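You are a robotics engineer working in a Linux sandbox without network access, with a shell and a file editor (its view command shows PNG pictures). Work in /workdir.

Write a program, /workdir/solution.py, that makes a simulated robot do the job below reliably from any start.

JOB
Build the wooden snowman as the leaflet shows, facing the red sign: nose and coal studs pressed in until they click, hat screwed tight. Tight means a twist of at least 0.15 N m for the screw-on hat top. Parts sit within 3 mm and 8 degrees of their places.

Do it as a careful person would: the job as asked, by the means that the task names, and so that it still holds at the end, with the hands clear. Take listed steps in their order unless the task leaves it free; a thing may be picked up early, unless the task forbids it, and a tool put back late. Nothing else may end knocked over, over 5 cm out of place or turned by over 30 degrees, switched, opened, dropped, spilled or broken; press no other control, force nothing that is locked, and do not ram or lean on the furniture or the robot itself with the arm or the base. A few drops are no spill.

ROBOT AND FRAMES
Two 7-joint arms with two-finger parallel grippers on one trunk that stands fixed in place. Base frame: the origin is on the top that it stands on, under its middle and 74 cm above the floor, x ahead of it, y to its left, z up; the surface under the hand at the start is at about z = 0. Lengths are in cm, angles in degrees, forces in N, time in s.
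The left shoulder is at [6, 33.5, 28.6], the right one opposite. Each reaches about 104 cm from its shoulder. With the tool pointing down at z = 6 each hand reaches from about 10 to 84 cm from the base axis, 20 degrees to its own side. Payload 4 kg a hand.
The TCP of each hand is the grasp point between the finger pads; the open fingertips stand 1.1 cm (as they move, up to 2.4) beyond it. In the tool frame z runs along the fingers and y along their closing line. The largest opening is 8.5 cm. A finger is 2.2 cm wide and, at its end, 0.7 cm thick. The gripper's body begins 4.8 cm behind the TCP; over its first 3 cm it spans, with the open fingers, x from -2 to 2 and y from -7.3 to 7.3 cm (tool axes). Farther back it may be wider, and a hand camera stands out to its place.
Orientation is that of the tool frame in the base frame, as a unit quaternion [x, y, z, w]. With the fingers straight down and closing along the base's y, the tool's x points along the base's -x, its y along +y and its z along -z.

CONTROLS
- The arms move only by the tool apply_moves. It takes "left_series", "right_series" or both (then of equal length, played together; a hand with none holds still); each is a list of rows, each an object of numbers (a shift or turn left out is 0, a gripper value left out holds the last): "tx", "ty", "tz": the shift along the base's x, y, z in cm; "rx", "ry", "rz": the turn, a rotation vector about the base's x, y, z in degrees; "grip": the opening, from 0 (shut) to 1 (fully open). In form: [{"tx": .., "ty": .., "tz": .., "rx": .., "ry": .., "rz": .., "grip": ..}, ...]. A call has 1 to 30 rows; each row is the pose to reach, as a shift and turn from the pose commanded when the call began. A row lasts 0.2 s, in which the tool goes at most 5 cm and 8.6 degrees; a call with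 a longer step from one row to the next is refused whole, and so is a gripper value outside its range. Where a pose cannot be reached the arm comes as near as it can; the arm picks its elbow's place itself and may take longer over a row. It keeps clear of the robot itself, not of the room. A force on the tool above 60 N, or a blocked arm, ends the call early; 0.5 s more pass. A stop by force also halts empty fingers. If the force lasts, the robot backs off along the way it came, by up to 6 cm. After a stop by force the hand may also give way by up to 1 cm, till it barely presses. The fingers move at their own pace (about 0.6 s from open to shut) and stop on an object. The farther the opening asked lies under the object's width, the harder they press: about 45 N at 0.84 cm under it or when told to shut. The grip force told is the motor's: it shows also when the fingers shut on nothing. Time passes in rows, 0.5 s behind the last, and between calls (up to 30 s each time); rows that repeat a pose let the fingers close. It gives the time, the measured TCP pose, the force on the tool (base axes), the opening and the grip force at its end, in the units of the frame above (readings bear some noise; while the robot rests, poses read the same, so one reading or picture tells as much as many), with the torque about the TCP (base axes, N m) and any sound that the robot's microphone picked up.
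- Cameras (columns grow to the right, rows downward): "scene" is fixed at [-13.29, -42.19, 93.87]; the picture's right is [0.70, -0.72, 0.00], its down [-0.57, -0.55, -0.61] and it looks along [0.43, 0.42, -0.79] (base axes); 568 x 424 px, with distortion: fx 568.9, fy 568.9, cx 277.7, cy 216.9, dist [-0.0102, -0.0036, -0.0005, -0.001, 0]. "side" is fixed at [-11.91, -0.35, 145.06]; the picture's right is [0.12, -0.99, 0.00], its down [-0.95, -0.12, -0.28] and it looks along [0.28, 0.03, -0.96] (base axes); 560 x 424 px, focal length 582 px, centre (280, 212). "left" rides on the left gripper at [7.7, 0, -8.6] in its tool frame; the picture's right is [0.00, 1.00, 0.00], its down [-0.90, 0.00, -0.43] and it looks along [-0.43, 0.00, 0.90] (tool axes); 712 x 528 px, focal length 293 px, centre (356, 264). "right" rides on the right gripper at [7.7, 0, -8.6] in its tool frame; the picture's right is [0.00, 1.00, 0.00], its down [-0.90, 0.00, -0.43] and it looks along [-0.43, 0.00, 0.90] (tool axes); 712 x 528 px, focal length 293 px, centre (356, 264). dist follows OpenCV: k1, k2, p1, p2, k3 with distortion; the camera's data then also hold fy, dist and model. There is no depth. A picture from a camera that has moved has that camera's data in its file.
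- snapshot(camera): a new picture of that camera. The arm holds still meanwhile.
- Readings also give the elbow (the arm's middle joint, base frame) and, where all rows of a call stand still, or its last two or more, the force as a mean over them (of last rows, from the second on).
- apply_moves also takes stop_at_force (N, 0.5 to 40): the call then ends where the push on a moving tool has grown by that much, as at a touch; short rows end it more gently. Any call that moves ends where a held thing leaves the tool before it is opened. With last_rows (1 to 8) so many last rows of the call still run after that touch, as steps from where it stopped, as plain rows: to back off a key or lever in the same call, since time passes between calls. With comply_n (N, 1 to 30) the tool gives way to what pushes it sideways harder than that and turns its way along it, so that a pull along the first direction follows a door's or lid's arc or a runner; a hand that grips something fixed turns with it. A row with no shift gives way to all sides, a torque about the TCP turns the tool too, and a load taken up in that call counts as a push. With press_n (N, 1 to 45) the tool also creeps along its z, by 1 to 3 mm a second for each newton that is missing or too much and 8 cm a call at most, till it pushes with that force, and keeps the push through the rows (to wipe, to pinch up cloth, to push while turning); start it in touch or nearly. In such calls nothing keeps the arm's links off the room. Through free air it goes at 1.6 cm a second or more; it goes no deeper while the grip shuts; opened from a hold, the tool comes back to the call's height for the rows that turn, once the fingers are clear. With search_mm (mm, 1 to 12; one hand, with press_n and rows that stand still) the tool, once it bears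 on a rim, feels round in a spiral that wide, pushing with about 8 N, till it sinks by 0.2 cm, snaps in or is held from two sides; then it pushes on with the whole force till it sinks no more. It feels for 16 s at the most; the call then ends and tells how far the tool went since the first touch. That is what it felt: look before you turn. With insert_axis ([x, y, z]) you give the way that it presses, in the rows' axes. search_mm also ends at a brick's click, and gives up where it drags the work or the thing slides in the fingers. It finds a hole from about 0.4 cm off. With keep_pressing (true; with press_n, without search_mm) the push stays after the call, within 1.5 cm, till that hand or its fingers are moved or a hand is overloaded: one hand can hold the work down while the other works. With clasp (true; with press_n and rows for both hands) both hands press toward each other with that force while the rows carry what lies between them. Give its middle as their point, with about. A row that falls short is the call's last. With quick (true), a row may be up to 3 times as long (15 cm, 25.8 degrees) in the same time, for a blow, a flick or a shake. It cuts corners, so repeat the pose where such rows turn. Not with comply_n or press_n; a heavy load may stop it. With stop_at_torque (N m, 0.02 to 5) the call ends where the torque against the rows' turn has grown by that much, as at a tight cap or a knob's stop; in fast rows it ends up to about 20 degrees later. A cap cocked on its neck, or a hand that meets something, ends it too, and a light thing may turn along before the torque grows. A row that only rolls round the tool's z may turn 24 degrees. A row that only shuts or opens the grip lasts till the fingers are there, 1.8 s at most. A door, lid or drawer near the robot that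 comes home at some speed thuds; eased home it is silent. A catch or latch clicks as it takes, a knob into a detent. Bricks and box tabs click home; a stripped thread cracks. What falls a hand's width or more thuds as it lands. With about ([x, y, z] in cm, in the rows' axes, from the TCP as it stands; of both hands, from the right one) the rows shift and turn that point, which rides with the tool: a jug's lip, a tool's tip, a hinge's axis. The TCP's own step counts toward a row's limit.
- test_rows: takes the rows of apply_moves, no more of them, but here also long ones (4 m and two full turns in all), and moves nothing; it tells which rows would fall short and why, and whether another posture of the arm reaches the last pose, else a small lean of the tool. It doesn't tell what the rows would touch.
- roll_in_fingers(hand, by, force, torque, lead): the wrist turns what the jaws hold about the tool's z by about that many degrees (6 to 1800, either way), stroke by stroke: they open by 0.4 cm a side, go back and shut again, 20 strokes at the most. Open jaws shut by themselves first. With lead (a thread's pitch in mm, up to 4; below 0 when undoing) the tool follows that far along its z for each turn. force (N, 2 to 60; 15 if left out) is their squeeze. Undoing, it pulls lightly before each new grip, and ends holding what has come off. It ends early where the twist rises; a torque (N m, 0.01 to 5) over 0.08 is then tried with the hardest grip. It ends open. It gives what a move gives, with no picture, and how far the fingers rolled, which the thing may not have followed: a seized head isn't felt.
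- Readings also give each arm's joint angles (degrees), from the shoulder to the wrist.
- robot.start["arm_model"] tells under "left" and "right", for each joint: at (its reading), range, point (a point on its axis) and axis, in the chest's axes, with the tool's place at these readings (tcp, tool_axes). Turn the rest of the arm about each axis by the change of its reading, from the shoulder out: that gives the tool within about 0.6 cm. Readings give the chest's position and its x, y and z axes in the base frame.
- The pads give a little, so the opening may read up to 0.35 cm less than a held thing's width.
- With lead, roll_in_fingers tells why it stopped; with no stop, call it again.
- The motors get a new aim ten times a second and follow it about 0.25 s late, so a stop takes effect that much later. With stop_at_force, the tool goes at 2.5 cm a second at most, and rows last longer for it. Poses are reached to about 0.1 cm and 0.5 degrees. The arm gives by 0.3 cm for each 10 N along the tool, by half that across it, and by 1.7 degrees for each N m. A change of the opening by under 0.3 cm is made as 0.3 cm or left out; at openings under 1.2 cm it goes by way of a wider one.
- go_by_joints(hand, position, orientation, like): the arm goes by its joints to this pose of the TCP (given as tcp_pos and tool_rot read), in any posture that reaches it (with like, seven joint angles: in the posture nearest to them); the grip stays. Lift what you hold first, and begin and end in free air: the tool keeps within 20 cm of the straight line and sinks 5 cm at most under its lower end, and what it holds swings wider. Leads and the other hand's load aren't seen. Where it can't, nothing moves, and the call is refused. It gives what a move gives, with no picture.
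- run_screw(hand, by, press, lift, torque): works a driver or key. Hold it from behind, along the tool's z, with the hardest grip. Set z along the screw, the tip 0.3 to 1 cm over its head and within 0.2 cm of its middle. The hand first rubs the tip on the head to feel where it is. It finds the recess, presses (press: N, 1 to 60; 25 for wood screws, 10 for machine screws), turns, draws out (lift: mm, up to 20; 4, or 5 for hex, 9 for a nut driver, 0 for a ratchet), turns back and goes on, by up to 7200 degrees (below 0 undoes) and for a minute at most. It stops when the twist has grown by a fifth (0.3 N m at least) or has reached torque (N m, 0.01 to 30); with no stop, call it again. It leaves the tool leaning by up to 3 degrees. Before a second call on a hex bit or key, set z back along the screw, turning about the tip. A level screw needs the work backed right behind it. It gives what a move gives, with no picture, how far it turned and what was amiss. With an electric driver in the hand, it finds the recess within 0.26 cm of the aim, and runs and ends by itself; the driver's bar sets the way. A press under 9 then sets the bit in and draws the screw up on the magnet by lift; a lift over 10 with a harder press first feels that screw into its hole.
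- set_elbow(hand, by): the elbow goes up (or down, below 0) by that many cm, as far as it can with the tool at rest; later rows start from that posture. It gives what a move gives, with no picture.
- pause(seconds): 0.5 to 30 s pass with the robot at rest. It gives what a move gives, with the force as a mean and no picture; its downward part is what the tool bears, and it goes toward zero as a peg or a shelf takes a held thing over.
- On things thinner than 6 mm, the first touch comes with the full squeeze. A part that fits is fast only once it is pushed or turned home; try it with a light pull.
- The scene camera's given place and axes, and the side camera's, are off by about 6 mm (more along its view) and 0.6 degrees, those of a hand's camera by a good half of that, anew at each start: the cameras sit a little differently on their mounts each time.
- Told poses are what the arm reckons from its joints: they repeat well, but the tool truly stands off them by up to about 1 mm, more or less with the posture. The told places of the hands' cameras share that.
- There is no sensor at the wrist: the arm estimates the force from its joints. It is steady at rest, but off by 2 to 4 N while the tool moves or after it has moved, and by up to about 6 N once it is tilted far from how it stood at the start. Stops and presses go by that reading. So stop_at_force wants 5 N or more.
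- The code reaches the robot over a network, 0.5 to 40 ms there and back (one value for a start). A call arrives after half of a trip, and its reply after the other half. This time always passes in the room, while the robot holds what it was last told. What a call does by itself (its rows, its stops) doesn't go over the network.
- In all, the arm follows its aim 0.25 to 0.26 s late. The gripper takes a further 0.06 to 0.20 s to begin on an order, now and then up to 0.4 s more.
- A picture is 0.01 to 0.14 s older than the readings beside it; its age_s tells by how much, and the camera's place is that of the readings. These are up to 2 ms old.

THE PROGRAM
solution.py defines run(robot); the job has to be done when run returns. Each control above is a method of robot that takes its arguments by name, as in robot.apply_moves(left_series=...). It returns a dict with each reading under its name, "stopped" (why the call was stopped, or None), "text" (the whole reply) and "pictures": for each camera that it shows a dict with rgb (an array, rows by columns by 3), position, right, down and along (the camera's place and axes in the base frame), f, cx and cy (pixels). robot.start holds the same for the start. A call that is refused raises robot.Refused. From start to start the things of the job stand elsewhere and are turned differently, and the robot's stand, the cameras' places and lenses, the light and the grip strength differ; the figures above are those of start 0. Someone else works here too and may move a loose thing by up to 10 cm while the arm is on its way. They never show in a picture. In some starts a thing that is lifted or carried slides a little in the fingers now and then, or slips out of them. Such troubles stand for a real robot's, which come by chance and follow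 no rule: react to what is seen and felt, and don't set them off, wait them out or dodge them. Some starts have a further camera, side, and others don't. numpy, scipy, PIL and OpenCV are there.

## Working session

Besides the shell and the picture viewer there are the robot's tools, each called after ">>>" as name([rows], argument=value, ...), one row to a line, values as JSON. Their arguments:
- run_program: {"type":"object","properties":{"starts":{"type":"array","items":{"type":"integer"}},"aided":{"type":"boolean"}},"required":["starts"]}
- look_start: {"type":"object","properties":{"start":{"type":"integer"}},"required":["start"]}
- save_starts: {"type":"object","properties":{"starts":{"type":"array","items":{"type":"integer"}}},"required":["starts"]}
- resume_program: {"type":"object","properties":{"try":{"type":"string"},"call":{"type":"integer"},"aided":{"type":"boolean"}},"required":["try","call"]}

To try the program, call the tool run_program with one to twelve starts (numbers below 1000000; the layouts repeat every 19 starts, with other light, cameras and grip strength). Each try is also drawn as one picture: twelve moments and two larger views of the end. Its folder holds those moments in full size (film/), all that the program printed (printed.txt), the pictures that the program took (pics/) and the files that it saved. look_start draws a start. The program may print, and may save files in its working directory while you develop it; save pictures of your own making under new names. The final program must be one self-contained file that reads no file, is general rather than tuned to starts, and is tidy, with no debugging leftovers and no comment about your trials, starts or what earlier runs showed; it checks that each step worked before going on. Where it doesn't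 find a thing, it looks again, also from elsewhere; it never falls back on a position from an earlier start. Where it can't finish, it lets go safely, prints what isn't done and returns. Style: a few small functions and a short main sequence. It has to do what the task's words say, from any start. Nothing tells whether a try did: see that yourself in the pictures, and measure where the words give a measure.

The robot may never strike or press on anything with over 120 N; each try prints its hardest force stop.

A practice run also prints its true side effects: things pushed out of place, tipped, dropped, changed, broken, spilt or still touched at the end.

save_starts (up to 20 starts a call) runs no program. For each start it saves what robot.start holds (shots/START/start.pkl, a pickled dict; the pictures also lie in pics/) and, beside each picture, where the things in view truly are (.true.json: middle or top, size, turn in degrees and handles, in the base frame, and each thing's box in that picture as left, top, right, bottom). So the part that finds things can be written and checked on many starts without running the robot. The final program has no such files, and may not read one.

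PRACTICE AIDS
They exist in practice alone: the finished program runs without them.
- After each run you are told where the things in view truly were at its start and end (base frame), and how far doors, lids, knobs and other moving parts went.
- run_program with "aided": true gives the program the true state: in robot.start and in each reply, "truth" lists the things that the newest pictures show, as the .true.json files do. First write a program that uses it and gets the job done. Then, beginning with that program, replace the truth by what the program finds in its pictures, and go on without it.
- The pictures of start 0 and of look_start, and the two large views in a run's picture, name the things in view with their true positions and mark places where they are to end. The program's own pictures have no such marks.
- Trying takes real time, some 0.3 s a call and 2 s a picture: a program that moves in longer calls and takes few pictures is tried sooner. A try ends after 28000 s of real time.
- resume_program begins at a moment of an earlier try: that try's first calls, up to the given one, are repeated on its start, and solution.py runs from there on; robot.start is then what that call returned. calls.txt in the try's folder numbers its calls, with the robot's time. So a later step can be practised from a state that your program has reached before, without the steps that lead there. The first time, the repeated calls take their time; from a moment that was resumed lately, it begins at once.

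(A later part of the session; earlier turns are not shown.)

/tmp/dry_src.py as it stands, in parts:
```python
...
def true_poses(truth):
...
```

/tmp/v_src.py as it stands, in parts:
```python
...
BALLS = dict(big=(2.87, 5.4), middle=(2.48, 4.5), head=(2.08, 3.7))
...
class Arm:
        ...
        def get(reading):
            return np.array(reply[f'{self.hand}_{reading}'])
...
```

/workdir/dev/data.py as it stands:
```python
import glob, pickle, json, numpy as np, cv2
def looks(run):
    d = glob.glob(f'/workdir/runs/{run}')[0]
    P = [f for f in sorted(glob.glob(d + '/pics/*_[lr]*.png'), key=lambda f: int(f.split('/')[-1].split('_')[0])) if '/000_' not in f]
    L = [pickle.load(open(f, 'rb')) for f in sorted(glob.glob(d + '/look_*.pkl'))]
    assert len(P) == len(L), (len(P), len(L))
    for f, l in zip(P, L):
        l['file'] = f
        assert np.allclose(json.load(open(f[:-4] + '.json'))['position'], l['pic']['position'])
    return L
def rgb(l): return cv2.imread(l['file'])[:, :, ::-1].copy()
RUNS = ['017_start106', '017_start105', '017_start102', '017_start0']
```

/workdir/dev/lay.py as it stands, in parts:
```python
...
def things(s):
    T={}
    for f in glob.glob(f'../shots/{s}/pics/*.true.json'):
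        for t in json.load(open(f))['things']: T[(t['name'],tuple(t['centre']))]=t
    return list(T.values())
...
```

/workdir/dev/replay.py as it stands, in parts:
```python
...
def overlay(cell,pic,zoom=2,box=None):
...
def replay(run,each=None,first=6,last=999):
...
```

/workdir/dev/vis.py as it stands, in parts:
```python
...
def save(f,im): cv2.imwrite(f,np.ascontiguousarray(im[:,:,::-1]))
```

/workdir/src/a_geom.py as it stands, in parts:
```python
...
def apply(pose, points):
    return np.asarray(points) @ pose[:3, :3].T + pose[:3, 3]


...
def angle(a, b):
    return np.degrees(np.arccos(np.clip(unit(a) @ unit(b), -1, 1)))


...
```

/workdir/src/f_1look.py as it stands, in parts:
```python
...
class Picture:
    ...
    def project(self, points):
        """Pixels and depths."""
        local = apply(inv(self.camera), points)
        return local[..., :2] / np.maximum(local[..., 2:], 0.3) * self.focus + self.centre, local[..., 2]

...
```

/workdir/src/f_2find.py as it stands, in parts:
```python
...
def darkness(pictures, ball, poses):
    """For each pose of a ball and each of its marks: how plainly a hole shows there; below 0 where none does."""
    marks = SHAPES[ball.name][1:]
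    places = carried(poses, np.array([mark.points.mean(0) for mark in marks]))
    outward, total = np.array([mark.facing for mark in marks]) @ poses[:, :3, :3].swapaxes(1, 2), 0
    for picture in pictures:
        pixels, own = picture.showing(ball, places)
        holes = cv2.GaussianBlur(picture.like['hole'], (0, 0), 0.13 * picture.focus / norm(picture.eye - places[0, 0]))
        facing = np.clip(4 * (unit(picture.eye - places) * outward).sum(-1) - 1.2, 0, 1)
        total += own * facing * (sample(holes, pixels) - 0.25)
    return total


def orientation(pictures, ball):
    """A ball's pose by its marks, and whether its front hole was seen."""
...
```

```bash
    arm.held_width, arm.way_out, arm.course, arm.attempts = arm.width, None, [], 0
    local = inv(arm.pose) @ part.pose
    cell.fastened.discard(name)
    cell.eyes.put(name, arm, shift(-apply(local, hold.height * Z)[1] * Y) @ local, cell.eyes.roll_doubt(part) < 15)
    arm.step(lift, speed=5)


def free_spots(cell, name):
    """Places on the table with room all round, the handiest first."""
    spots = block(range(16, 42, 3), range(-36, 40, 3), 0)
    others = [thing.body() for thing in cell.things.values() if thing.name != name]
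    spheres = np.vstack([TRUNK, cell.clutter, [[*cell.site[:3, 3], DISC + 4]]] + others)
    spheres = spheres[spheres[:, 2] < 12]
    room = (norm(spots[:, None, :2] - spheres[:, :2], axis=-1) - spheres[:, 3]).min(1)
    merit = np.minimum(room, 9) - 0.06 * norm(spots - cell.things[name].pose[:3, 3], axis=1)
    merit += cell.chance.normal(0, 0.3, len(spots)) - 0.1 * abs(spots[:, 0] - 30) - 0.03 * abs(spots[:, 1])
    return spots[np.argsort(-merit)]


def rests(cell, name):
    """Poses to put a part down in, the better ones first, and whether it may be rolled about its axis there."""
    if name == 'stand':
        yield cell.site @ shift(0.05 * Z), False
        return
    spots = free_spots(cell, name)
    for tilt in RESTS[kind(name)]:
        for attempt, drop in enumerate((0.05, 0.05, 0.05, 0.4, 0.4, 0.9, 0.9)):
            yaw = cell.chance.uniform(0, 360) if tilt else 180
            pose = shift(spots[3 * attempt]) @ turn(Z, yaw) @ turn(Y, tilt) @ shift(0, 0, -HOLDS[kind(name)][0].height)
            yield shift(0, 0, drop - lowest(name, pose)) @ pose, bool(tilt or attempt or name not in BALLS)


def put_down(cell, name):
    part = cell.things[name]
    arm = part.base
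    for goal, any_roll in rests(cell, name):
        tools = goal @ (ROLLS if any_roll else ROLLS[:1]) @ inv(part.local)
        way = best_way(cell, approach(tools, LIFT * Z), widths_of(arm), arms=[arm])
        if way:
            break
    reach(cell, way, widths_of(arm)[1], f'to put the {kind(name)} down')
    arm.move(way.path[-1], touch=7)
    cell.eyes.put(name, None, shift(0, 0, -lowest(name, part.pose)) @ part.pose, roll_known=False)
    back_out(cell, arm)
    cell.eyes.look(view(cell, part.pose[:3, 3], Z - 0.4 * X, 32 if name == 'stand' else 22), name)


def set_aside(cell, name):
    """Moves a part to where it's out of the way or easier to take."""
    for goal, any_roll in rests(cell, name):
        plan = plan_transfer(cell, name, goal, LIFT * Z, any_roll, HOLDS[kind(name)])
        if plan:
            take(cell, name, plan)
            return put_down(cell, name)
    raise Trouble(f'the {kind(name)} cannot be gripped')


# ---------------------------------------------------------------- building

def in_the_way(cell, site):
    """The loose parts that lie where the stand and the hands need room."""
    return [name for name, thing in cell.things.items() if name in SEATS and thing.base is None
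            and (norm(thing.body()[:, :2] - site[:2, 3], axis=1) < DISC + 2 + thing.body()[:, 2]).any()]


def choose_site(cell, name):
    """Settles where the stand is to be: facing the robot, with room for a hand on either side."""
    fixed = np.vstack([cell.clutter] + [thing.body() for thing in cell.things.values() if thing.name not in (name, *SEATS)])

    def merit(site):
        room = (norm(fixed[:, :2] - site[:2, 3], axis=1) - fixed[:, 3]).min() - DISC
        return min(room, 5) - len(in_the_way(cell, site)) - abs(site[:2, 3] - [33, 13]) @ [0.3, 0.1]

    cell.site = max(shift(block(range(29, 38), range(2, 25), 0)) @ turn(Z, 180), key=merit)


def set_up(cell, name):
    """Clears the stand's site, then moves the stand there."""
    blocking = in_the_way(cell, cell.site)
    set_aside(cell, blocking[0] if blocking else name)


def entry(name):
    """How far from its seat a part starts on its straight way in."""
    return SEATS[name].depth + 2.2


def stop_gap(name):
    """How far from its seat a part is let go."""
    return dict(hat=0.75, tree=0.2).get(name, 0.05)


def fetch(cell, name):
    """Takes a part so that it can go to its seat; where no grip allows that, it is first laid elsewhere."""
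    if name in BALLS and cell.eyes.roll_doubt(cell.things[name]) > 15:
        face(cell, name)
    seat = cell.seat(name)
    goal, way = seat @ shift(stop_gap(name) * Z), (entry(name) - stop_gap(name)) * seat[:3, 2]
    plan = plan_transfer(cell, name, goal, way, name not in BALLS, HOLDS[kind(name)][:1])
    if plan:
        take(cell, name, plan)
    else:
        set_aside(cell, name)


def line_up(cell, name, aim):
    """Brings a held part just before its rod or hole, watched from the side by the other hand; returns that arm."""
    part, depth, seat = cell.things[name], SEATS[name].depth, cell.seat(name)
    arm, planned = part.base, aim(depth)
    sides = np.outer([1, -1], arm.pose[:3, 1]) + 0.3 * (Z + seat[:3, 2])
    watcher = view(cell, apply(seat, (depth + 1) * Z), sides, 25)
    cell.eyes.unsettle(part)
    for gap in (1.4, 0.6):
        cell.eyes.look(watcher, SEATS[name].base)
        cell.eyes.look(arm)
        if differ(aim(depth), planned, 1.2, 9):
            raise Trouble(f'the {kind(name)} has shifted in the fingers')
        arm.move(aim(depth + gap), speed=5)
    cell.eyes.look(watcher)
    arm.settle(aim(depth + 0.3))
    return watcher


def slide_in(cell, name, aim):
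    """Moves a part that is lined up to its seat. On a rim that takes the push it feels for the way in."""
    part, axis, end = cell.things[name], cell.seat(name)[:3, 2], stop_gap(name)
    arm = part.base
    if not arm.move(aim(max(SEATS[name].depth - 1.4, end)), touch=8) and SEATS[name].base == 'stand' and name != 'hat':
        arm.press(-axis, 8, search_mm=3)
    left = (part.pose[:3, 3] - cell.seat(name)[:3, 3]) @ axis - end
    if left > 0.2 and name != 'hat':
        arm.step(-left * axis, touch=10)
    cell.eyes.stir(name)


def insert(cell, name):
    """Puts a held part on its rod or into its hole, lets go, and sees that it is there."""
    part, seat, end = cell.things[name], SEATS[name], stop_gap(name)
    arm, base, rolls = part.base, cell.things[seat.base], ROLLS[:1] if name in BALLS else ROLLS

    def tool(roll, gap):
        return cell.seat(name) @ shift(gap * Z) @ roll @ inv(part.local)

    way_in = (entry(name) - end) * cell.seat(name)[:3, 2]
    way, arm.attempts = best_way(cell, approach(tool(rolls, end), way_in), widths_of(arm), arms=[arm]), arm.attempts + 1
    if way is None or arm.attempts > 3:
        return put_down(cell, name)
    reach(cell, way, widths_of(arm)[1], f'to the place of the {kind(name)}')
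    watcher = line_up(cell, name, partial(tool, rolls[way.index]))
    slide_in(cell, name, partial(tool, rolls[way.index]))
    cell.eyes.look(watcher)
    offset = inv(cell.seat(name)) @ part.pose
    log('   offset', offset[:3, 3], '%.1f' % angle(offset[:3, 2], Z))  # DEBUG
    if norm(offset[:3, 3]) > end + 0.45:
        raise Trouble(f'the {kind(name)} did not go in')
    if name == 'hat':
        hold_stand(cell, watcher)
        arm.roll(360, TIGHT)
    resting_gap = np.clip(offset[2, 3], 0, 1) * (name in FASTENED)
    cell.eyes.put(name, base, seat.pose @ shift(resting_gap * Z) @ turn(Z, heading(offset[:, 0])))
    back_out(cell, arm)
    back_out(cell, watcher)
    cell.eyes.stir()
    if name != 'hat':
        cell.eyes.look(watcher, name)


def straighten(cell, name):
    """Turns a ball on the rod toward the sign."""
    ball, hold = cell.things[name], HOLDS[name][0]
    back = turn(Z, -np.clip(heading(ball.local[:, 0]), -50, 50))
    around = np.concatenate([shift(hold.height * Z) @ ROLLS[::2] @ lean(0, tilt) for tilt in (0, 42, -57, -70, -85)])
    around = around @ shift(0, 0, 1 - fingertip(hold.width))
    before, after = ball.pose @ around, ball.pose @ back @ around
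    paths = np.concatenate([approach(before, -6 * before[:, :3, 2]), approach(after, -6 * after[:, :3, 2])[:, ::-1]], 1)
    way = best_way(cell, paths, (hold.width, hold.width + SPARE), [name])
    arm = reach(cell, way, hold.width + SPARE, f'to turn the {name} ball')
    cell.eyes.look(arm, name)
    close_in(arm, ball.pose @ around[way.index], name)
    arm.fingers(0)
    arm.move(ball.pose @ back @ around[way.index])
    arm.way_out = way.path[-1, :3, 3], hold.width + SPARE
    cell.eyes.put(name, ball.base, ball.local @ back)
    back_out(cell, arm)
    cell.eyes.stir()


def click_in(cell, name):
    """Pinches a stud or the nose home against the back of its ball."""
    ball = cell.things[SEATS[name].base]
    radius, height = BALLS[ball.name]
    span = 2 * radius + length(name) - SEATS[name].depth
    around = np.array([lean(yaw, tilt) for yaw in (90, -90) for tilt in range(-50, -91, -8)])
    around = shift(span / 2 + 0.1 - radius, 0, height / 2) @ around @ shift(0, 0, 0.9 - fingertip(span))
    tools = ball.pose @ around
    way = best_way(cell, approach(tools, -6 * tools[:, :3, 2]), (span, OPEN), [ball.name, name])
    arm = reach(cell, way, OPEN, f'to press the {kind(name)} in')
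    cell.eyes.look(arm, name)
    close_in(arm, ball.pose @ around[way.index], name)
    for width in (span + 0.1, span - 0.3, 0):
        arm.fingers(width)
        if arm.reply.get('heard'):
            break
    home = arm.reply.get('heard') == 'snap' and arm.width < span + 0.2 or -0.25 < arm.width - span < 0.05
    if home:
        cell.fastened.add(name)
        cell.eyes.put(name, ball, SEATS[name].pose)
    back_out(cell, arm)
    cell.eyes.stir()
    cell.eyes.look(arm, name)
    if not home:
        raise Trouble(f'the {kind(name)} did not click')


def hold_stand(cell, arm):
    """Presses the stand to the table with shut fingers."""
    tools = np.array([turn(Z, yaw) @ shift(5.4, 0, PLATE + 0.4) @ lean(aside, tilt) @ shift(0, 0, -fingertip(0))
                      for yaw in range(30, 360, 30) for aside in (-30, 0, 30) for tilt in (-48, -60)])
    tools = cell.things['stand'].pose @ tools
    tools[:, 2, 3] += PAD * abs(tools[:, 2, 0])
    way = best_way(cell, approach(tools, -4 * tools[:, :3, 2]), [0], arms=[arm])
    reach(cell, way, 0, 'to hold the stand')
    arm.move(way.path[-1], touch=8)
    arm.press(-Z, 20, keep_pressing=True)


def screw_tight(cell, name):
    """One hand holds the stand while the other screws the hat down."""
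    hat, hold = cell.things[name], HOLDS[name][0]
    around = grips(name, hat.pose, hold, 0)
    way = best_way(cell, approach(hat.pose @ around, 5 * Z), (hold.width, hold.width + SPARE), [name])
    arm = reach(cell, way, hold.width + SPARE, 'to the hat')
    hold_stand(cell, cell.other(arm))
    cell.eyes.stir()
    cell.eyes.look(arm, name)
    close_in(arm, hat.pose @ around[way.index], name)
    tight = any(arm.roll(900, TIGHT) for _ in range(4))
    cell.eyes.put(name, hat.base, SEATS[name].pose)
    back_out(cell, arm)
    back_out(cell, cell.other(arm))
    cell.eyes.stir()
    cell.eyes.look(view(cell, hat.pose[:3, 3], 0.3 * Z - X, 22), name)
    if not tight:
        raise Trouble('the hat is not tight')
    cell.fastened.add(name)


# ---------------------------------------------------------------- the job

def is_off(part):
    """Whether a seated part is farther from its place than is allowed."""
    offset = part.offset()
    return norm(offset[:3, 3]) > 0.28 or angle(offset[:3, 2], Z) > 7.5


def need(cell, name):
    """The action that a part needs next; None if it is done."""
    part = cell.things.get(name)
    if part is None:
        return search
    if name == 'stand':
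        if cell.site is None:
            return choose_site
        return set_up if part.base or differ(part.pose, cell.site, 1.5, 10) and not cell.is_seated('big') else None
    if not cell.is_seated(name):
        return insert if part.base else fetch
    if name in BALLS and not cell.is_seated('hat'):
        return face if cell.eyes.roll_doubt(part) > 2.5 else straighten if abs(heading(part.local[:, 0])) > 3.5 else None
    if name in FASTENED and (name not in cell.fastened or is_off(part)):
        return screw_tight if name == 'hat' else click_in
    return fetch if name not in ON_ROD and is_off(part) else None


def next_step(cell):
    """The leaflet's next step, unless a hand has to be emptied or something lost has to be found first."""
    steps = [(action, name) for name in ('stand', *SEATS) if (action := need(cell, name))]
    if steps and steps[0][0] is insert:
        return steps[0]
    unload = [(put_down, cell.load(arm).name) for arm in cell.arms if cell.load(arm)]
    seek = [(search, name) for name in THINGS if name not in cell.things and cell.setbacks[name] < 3]
    return next(iter(unload + seek + steps + [(inspect, 'stand')] * (not cell.inspected)), None)


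def let_go(cell):
    """Notes what has slipped out of the fingers, and gets the hands out of tight places."""
    for arm in cell.arms:
        if cell.load(arm) and arm.held_width is None:
            cell.eyes.forget(cell.load(arm).name)
    for arm in cell.arms:
        back_out(cell, arm)


def build(cell):
    """Takes step after step till all is done, or till one part has failed too often."""
    name = 'stand'
    for _ in range(MOST_STEPS):
        try:
            let_go(cell)
            step = next_step(cell)
            if step is None or cell.setbacks[step[1]] >= MOST_SETBACKS:
                return
            action, name = step
            cell.inspected, cell.daring = False, 0.02 * cell.setbacks[name]
            action(cell, name)
        except (Trouble, cell.robot.Refused) as trouble:
            print(f'{name}: {trouble}')
            cell.setbacks[name] += 1
            cell.eyes.stir(name)


def clear_away(cell):
    """Puts down what the hands still hold, and parks both arms."""
    for arm in 4 * cell.arms:
        try:
            let_go(cell)
            if cell.load(arm):
                put_down(cell, cell.load(arm).name)
            park(cell, arm)
        except (Trouble, cell.robot.Refused) as trouble:
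            print(trouble)


def run(robot):
    cell = Cell(robot)
    build(cell)
    clear_away(cell)
    undone = [name for name in ('stand', *SEATS) if need(cell, name)]
    print(f'not done: {", ".join(undone)}' if undone else 'the snowman is built')
EOF
python - <<'EOF'
s=open('/workdir/src/h_job.py').read()
s=s.replace("""# ---------------------------------------------------------------- the job

""","""# ---------------------------------------------------------------- the job

MOST_STEPS, MOST_SETBACKS = 160, 10


""")
open('/workdir/src/h_job.py','w').write(s)
EOF
cd dev; export OMP_NUM_THREADS=1; cat > t.py <<'EOF'
import replay as R
from replay import *
R.log=lambda *a: print(*a,end=' ') if 'locate' not in a[0] else 0
ims=[]
for run in [RUNS[int(k)] for k in sys.argv[2:]]:
    tape=Tape(run); cell=Cell(tape); e=cell.eyes; arms={a.hand:a for a in cell.arms}
    def pic(i):
        tape.i=i; l=tape.L[i]
        for a in cell.arms: a.read(tape.reply(l))
        arm=arms[l['hand']]; return Picture(cell,arm,e.lenses[arm])
    e.pictures=[pic(i) for i in range(6)]; e.find(6)
    C=clutter(cell,e.pictures); im=np.full((560,330,3),255,np.uint8); f=lambda p:(int(p[0]*3+40),int(280-p[1]*3))
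    for x in range(0,91,10): cv2.line(im,f((x,-90)),f((x,90)),(200,200,200))
    for y in range(-80,81,20): cv2.line(im,f((0,y)),f((90,y)),(200,200,200))
    for t in cell.things.values():
        for s in t.body(): cv2.circle(im,f(s),int(s[3]*3),(0,0,255))
    for s in C: cv2.circle(im,f(s),int(3*s[3]),(255,0,0))
    ims.append(im)
    for n in BALLS:
        T=[T for l in tape.L[:6] for m,T,tr in true_poses(l['truth']) if m==n][0]; t=time.time()
        print(run,n,e.orient(cell.things[n],6),'err %.0f tilt %.0f'%(angle(T[:3,0],cell.things[n].pose[:3,0]),angle(Z,cell.things[n].pose[:3,2])),'%.1fs'%(time.time()-t))
vis.save(sys.argv[1],np.hstack(ims))
EOF
(python t.py a.png 0 1 > /tmp/a.txt 2>&1 & python t.py b.png 2 3 > /tmp/b.txt 2>&1; wait); cat /tmp/a.txt /tmp/b.txt; python mont.py m.png 2 1 a.png b.png
```

```text
   orient big 2.96 2.96 2.95    marks [0.   2.96 0.  ] 017_start106 big False err 178 tilt 0 0.5s
   orient middle 5.00 3.09 5.01    marks [ 0.    2.9   0.   -0.13  2.23] 017_start106 middle False err 169 tilt 0 0.5s
   orient head 2.48 2.58 1.39    marks [ 0.35  2.18  0.   -0.18  0.12] 017_start106 head True err 1 tilt 0 0.5s
   orient big 2.98 2.97 2.97    marks [0.   2.98 0.  ] 017_start105 big False err 180 tilt 0 0.5s
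   orient middle 4.74 2.90 4.65    marks [ 0.    2.9   0.   -0.12  1.97] 017_start105 middle False err 180 tilt 0 0.5s
   orient head 3.68 3.13 1.53    marks [0.18 2.91 0.   0.17 0.43] 017_start105 head False err 3 tilt 0 0.5s
   orient big 2.94 2.93 2.90    marks [0.   2.94 0.  ] 017_start102 big False err 174 tilt 0 0.4s
   orient middle 3.11 3.14 3.52    marks [ 0.28  2.48  0.    0.57 -0.22] 017_start102 middle True err 0 tilt 0 0.5s
   orient head 2.73 3.49 1.87    marks [0.   2.73 0.   0.   0.  ] 017_start102 head False err 177 tilt 0 0.5s
   orient big 2.83 2.83 3.42    marks [0.01 2.82 0.  ] 017_start0 big False err 5 tilt 0 0.4s
   orient middle 3.07 2.69 3.20    marks [ 0.    2.69  0.   -0.2   0.58] 017_start0 middle False err 179 tilt 0 0.3s
   orient head 2.32 2.88 1.70    marks [0.   2.32 0.   0.   0.  ] 017_start0 head False err 136 tilt 0 0.5s
```

View /workdir/dev/m.png

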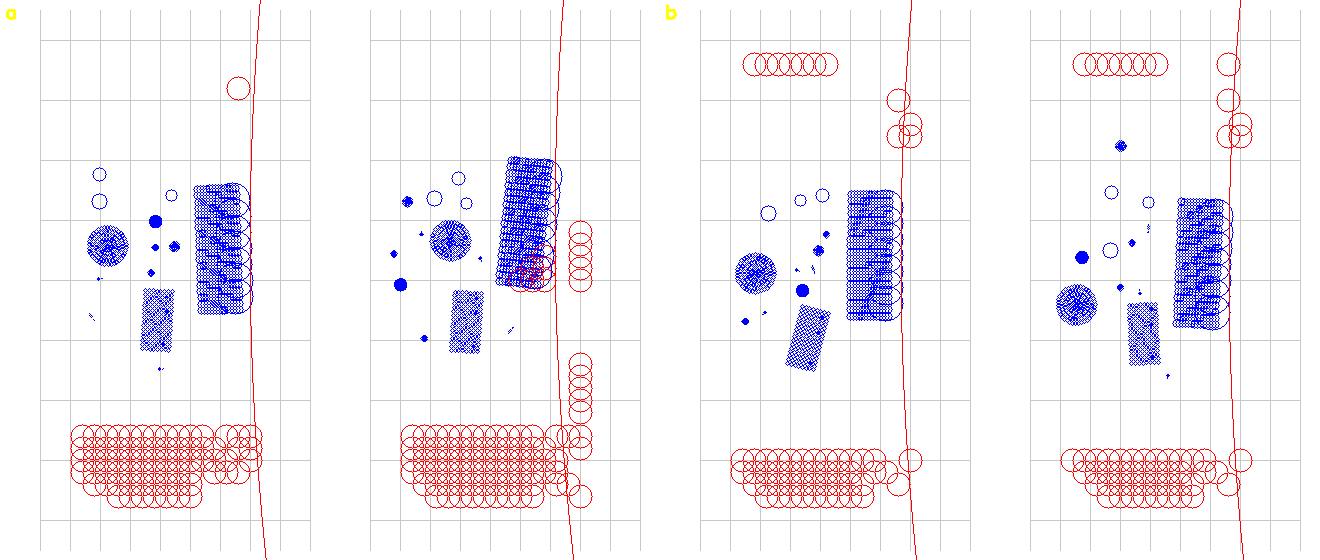

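```bash
cd /workdir/dev; export OMP_NUM_THREADS=1; sed -i 's/(sample(holes, pixels) - 0.25)/(sample(holes, pixels) - 0.3)/' ../src/f_2find.py; cat > t2.py <<'EOF'
import replay as R
from replay import *
R.log=lambda *a: print(*a,end=' ') if 'locate' not in a[0] else 0
for run in [RUNS[int(k)] for k in sys.argv[1:]]:
  def each(i,l,cell,pic,err):
    for n in BALLS:
        t=cell.things[n]; c=apply(t.pose,BALLS[n][1]/2*Z); px,d=pic.project(c)
        T=[T for m,T,tr in true_poses(l['truth']) if m==n]
        if i>=6 and t.base not in cell.arms and d<27 and T and angle(pic.eye-c,T[0][:3,0])<75 and abs(px-[356,240]).max()<200:
            print(run[-3:],i,n,'seated' if t.base else 'free','d%.0f a%.0f'%(d,angle(pic.eye-c,T[0][:3,0])),end=' ')
            p,sure=orientation([pic],t); print(sure,'err %.0f tilt %.0f'%(angle(T[0][:3,0],p[:3,0]),angle(Z,p[:3,2])))
  replay(run,each,last=36)
EOF
(python t2.py 0 1 > /tmp/a.txt 2>&1 & python t2.py 2 3 > /tmp/b.txt 2>&1; wait); cat /tmp/a.txt /tmp/b.txt | cut -c1-150
```

```text
106 10 big free d20 a73    orient big 0.70 0.69 0.69    marks [0.  0.7 0. ] False err 178 tilt 0
106 15 big seated d21 a34    marks [0.52 0.   0.  ] True err 1 tilt 0
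106 16 middle free d20 a50    orient middle 1.07 0.62 1.13    marks [0.41 0.2  0.   0.   0.46] True err 0 tilt 0
106 21 big seated d22 a44    marks [0.44 0.   0.  ] True err 0 tilt 0
106 21 middle seated d20 a35    marks [ 0.51  0.    0.   -0.03  0.  ] True err 1 tilt 0
106 27 head free d20 a47    orient head 1.18 0.78 0.82    marks [0.4  0.38 0.   0.19 0.21] True err 0 tilt 0
106 32 big seated d26 a60    marks [0.01 0.   0.  ] False err 1 tilt 0
106 32 middle seated d23 a54    marks [0.31 0.   0.   0.19 0.  ] True err 0 tilt 0
106 32 head seated d20 a46    marks [0.5  0.   0.   0.35 0.28] True err 0 tilt 0
105 14 big free d24 a75    orient big 0.70 0.70 0.70    marks [0.  0.7 0. ] False err 173 tilt 0
105 15 big free d21 a53    orient big 0.57 0.57 0.68    marks [0.24 0.32 0.  ] True err 2 tilt 0
105 15 head free d26 a35    orient head 1.04 0.91 1.05    marks [0.58 0.02 0.   0.25 0.2 ] True err 0 tilt 0
105 16 big free d19 a50    orient big 0.46 0.46 0.50    marks [0.46 0.   0.  ] True err 1 tilt 0
105 16 head free d24 a19    orient head 1.19 1.70 1.79    marks [0.6  0.   0.   0.62 0.56] True err 2 tilt 167
105 19 head free d22 a34    orient head 0.00 0.00 0.59    marks [0.   0.   0.   0.   0.59] False err 16 tilt 158
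105 20 big seated d21 a30    marks [0.57 0.   0.  ] True err 1 tilt 0
105 20 head free d25 a29    orient head 1.20 1.22 1.32    marks [0.63 0.01 0.   0.24 0.32] True err 1 tilt 0
105 21 middle free d21 a58    orient middle 0.64 0.65 0.69    marks [ 0.03  0.62  0.    0.03 -0.04] False err 1 tilt 0
105 21 head free d23 a71    orient head 0.85 0.59 0.87    marks [0.   0.59 0.   0.   0.26] False err 1 tilt 0
105 26 big seated d24 a52    marks [0.26 0.   0.  ] True err 0 tilt 0
105 26 middle seated d21 a44    marks [0.46 0.   0.   0.   0.  ] True err 0 tilt 0
105 30 head free d25 a72    orient head 0.81 0.69 0.35    marks [ 0.    0.69  0.    0.16 -0.04] False err 1 tilt 0
105 32 head free d20 a40    orient head 1.11 0.85 0.94    marks [0.4  0.38 0.   0.13 0.21] True err 0 tilt 0
102 7 middle free d21 a60    orient middle 1.23 0.68 1.30    marks [0.   0.69 0.   0.55 0.  ] False err 178 tilt 0
102 12 big free d21 a32    orient big 0.61 0.61 0.62    marks [0.58 0.03 0.  ] True err 0 tilt 0
102 13 big free d18 a28    orient big 0.58 0.58 0.63    marks [0.58 0.   0.  ] True err 0 tilt 0
102 14 head free d23 a51    orient head 2.11 1.18 1.14    marks [0.58 0.59 0.   0.43 0.52] True err 1 tilt 0
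102 15 head free d23 a50    orient head 2.15 1.19 1.09    marks [0.58 0.6  0.   0.47 0.5 ] True err 1 tilt 0
102 16 middle free d23 a42    orient middle 0.68 0.75 1.07    marks [0.68 0.   0.   0.   0.  ] True err 0 tilt 0
102 17 big seated d21 a31    marks [0.58 0.   0.  ] True err 0 tilt 0
102 17 head free d22 a32    orient head 1.39 1.06 1.27    marks [0.65 0.03 0.   0.28 0.43] True err 1 tilt 0
102 18 middle free d20 a46    orient middle 0.89 0.86 0.94    marks [0.47 0.38 0.   0.04 0.  ] True err 0 tilt 0
102 18 head free d14 a69    orient head 1.46 0.69 0.57    marks [0.   0.69 0.   0.27 0.5 ] False err 0 tilt 0
102 19 middle free d19 a33    orient middle 0.71 0.62 0.75    marks [ 0.62 -0.    0.    0.09  0.  ] True err 1 tilt 0
102 19 head free d12 a41    orient head 1.54 0.77 0.96    marks [0.56 0.2  0.   0.35 0.43] True err 0 tilt 0
102 20 head free d24 a50    orient head 1.94 1.11 1.03    marks [0.55 0.56 0.   0.39 0.45] True err 0 tilt 0
102 21 big seated d18 a61    marks [0. 0. 0.] False err 180 tilt 0
102 21 head free d24 a48    orient head 1.91 1.08 1.05    marks [0.6  0.48 0.   0.39 0.43] True err 1 tilt 0
102 22 big seated d13 a35    marks [0.56 0.   0.  ] True err 1 tilt 0
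102 22 head free d19 a28    orient head 1.52 1.06 1.29    marks [ 0.68 -0.02  0.    0.43  0.43] True err 0 tilt 0
102 23 big seated d22 a41    marks [0.5 0.  0. ] True err 1 tilt 0
102 23 middle seated d20 a31    marks [0.6 0.  0.  0.  0. ] True err 1 tilt 0
102 23 head free d24 a40    orient head 1.64 0.97 1.15    marks [0.63 0.28 0.   0.32 0.42] True err 0 tilt 0
102 27 head free d24 a73    orient head 0.93 0.69 0.40    marks [0.   0.69 0.   0.21 0.03] False err 1 tilt 0
102 29 head free d20 a34    orient head 1.21 0.89 1.13    marks [0.63 0.05 0.   0.22 0.32] True err 0 tilt 0
Traceback (most recent call last):
  File "/workdir/dev/t2.py", line 12, in <module>
    replay(run,each,last=36)
    ~~~~~~^^^^^^^^^^^^^^^^^^
  File "/workdir/dev/replay.py", line 65, in replay
    if each: each(i,l,cell,pic,err)
             ~~~~^^^^^^^^^^^^^^^^^^
  File "/workdir/dev/t2.py", line 7, in each
    t=cell.things[n]; c=apply(t.pose,BALLS[n][1]/2*Z); px,d=pic.project(c)
      ~~~~~~~~~~~^^^
KeyError: 'head'
```

```bash
cd /workdir/dev; export OMP_NUM_THREADS=1; cat > t3.py <<'EOF'
from replay import *
ims=[]
def each(i,l,cell,pic,err):
    if i in (15,16,19,20):
        t=cell.things['head']; c=apply(t.pose,1.85*Z); px,d=pic.project(c); x,y=px.astype(int); b=(x-50,y-50,x+50,y+50)
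        h=np.repeat((pic.like['hole'][y-50:y+50,x-50:x+50]*255).astype(np.uint8)[...,None],3,2)
        ims.append(np.vstack([overlay(cell,pic,3,b),cv2.resize(h,(300,300))])); print(i,err.get('head'),[tr for m,T,tr in true_poses(l['truth']) if m=='head'][0]['tilt'])
replay(RUNS[1],each,last=21); vis.save('m.png',np.hstack(ims))
EOF
python t3.py
```

```text
15 (array([-0.14, -0.06, -0.05]), np.float64(-0.053427334071017185)) 90
16 (array([-0.13, -0.06, -0.05]), np.float64(-0.042962250526130674)) 90
19 (array([-0.11, -0.07, -0.05]), np.float64(-0.07750963092999541)) 90
20 (array([-0.11, -0.07, -0.05]), np.float64(-0.042448018891548145)) 90
```

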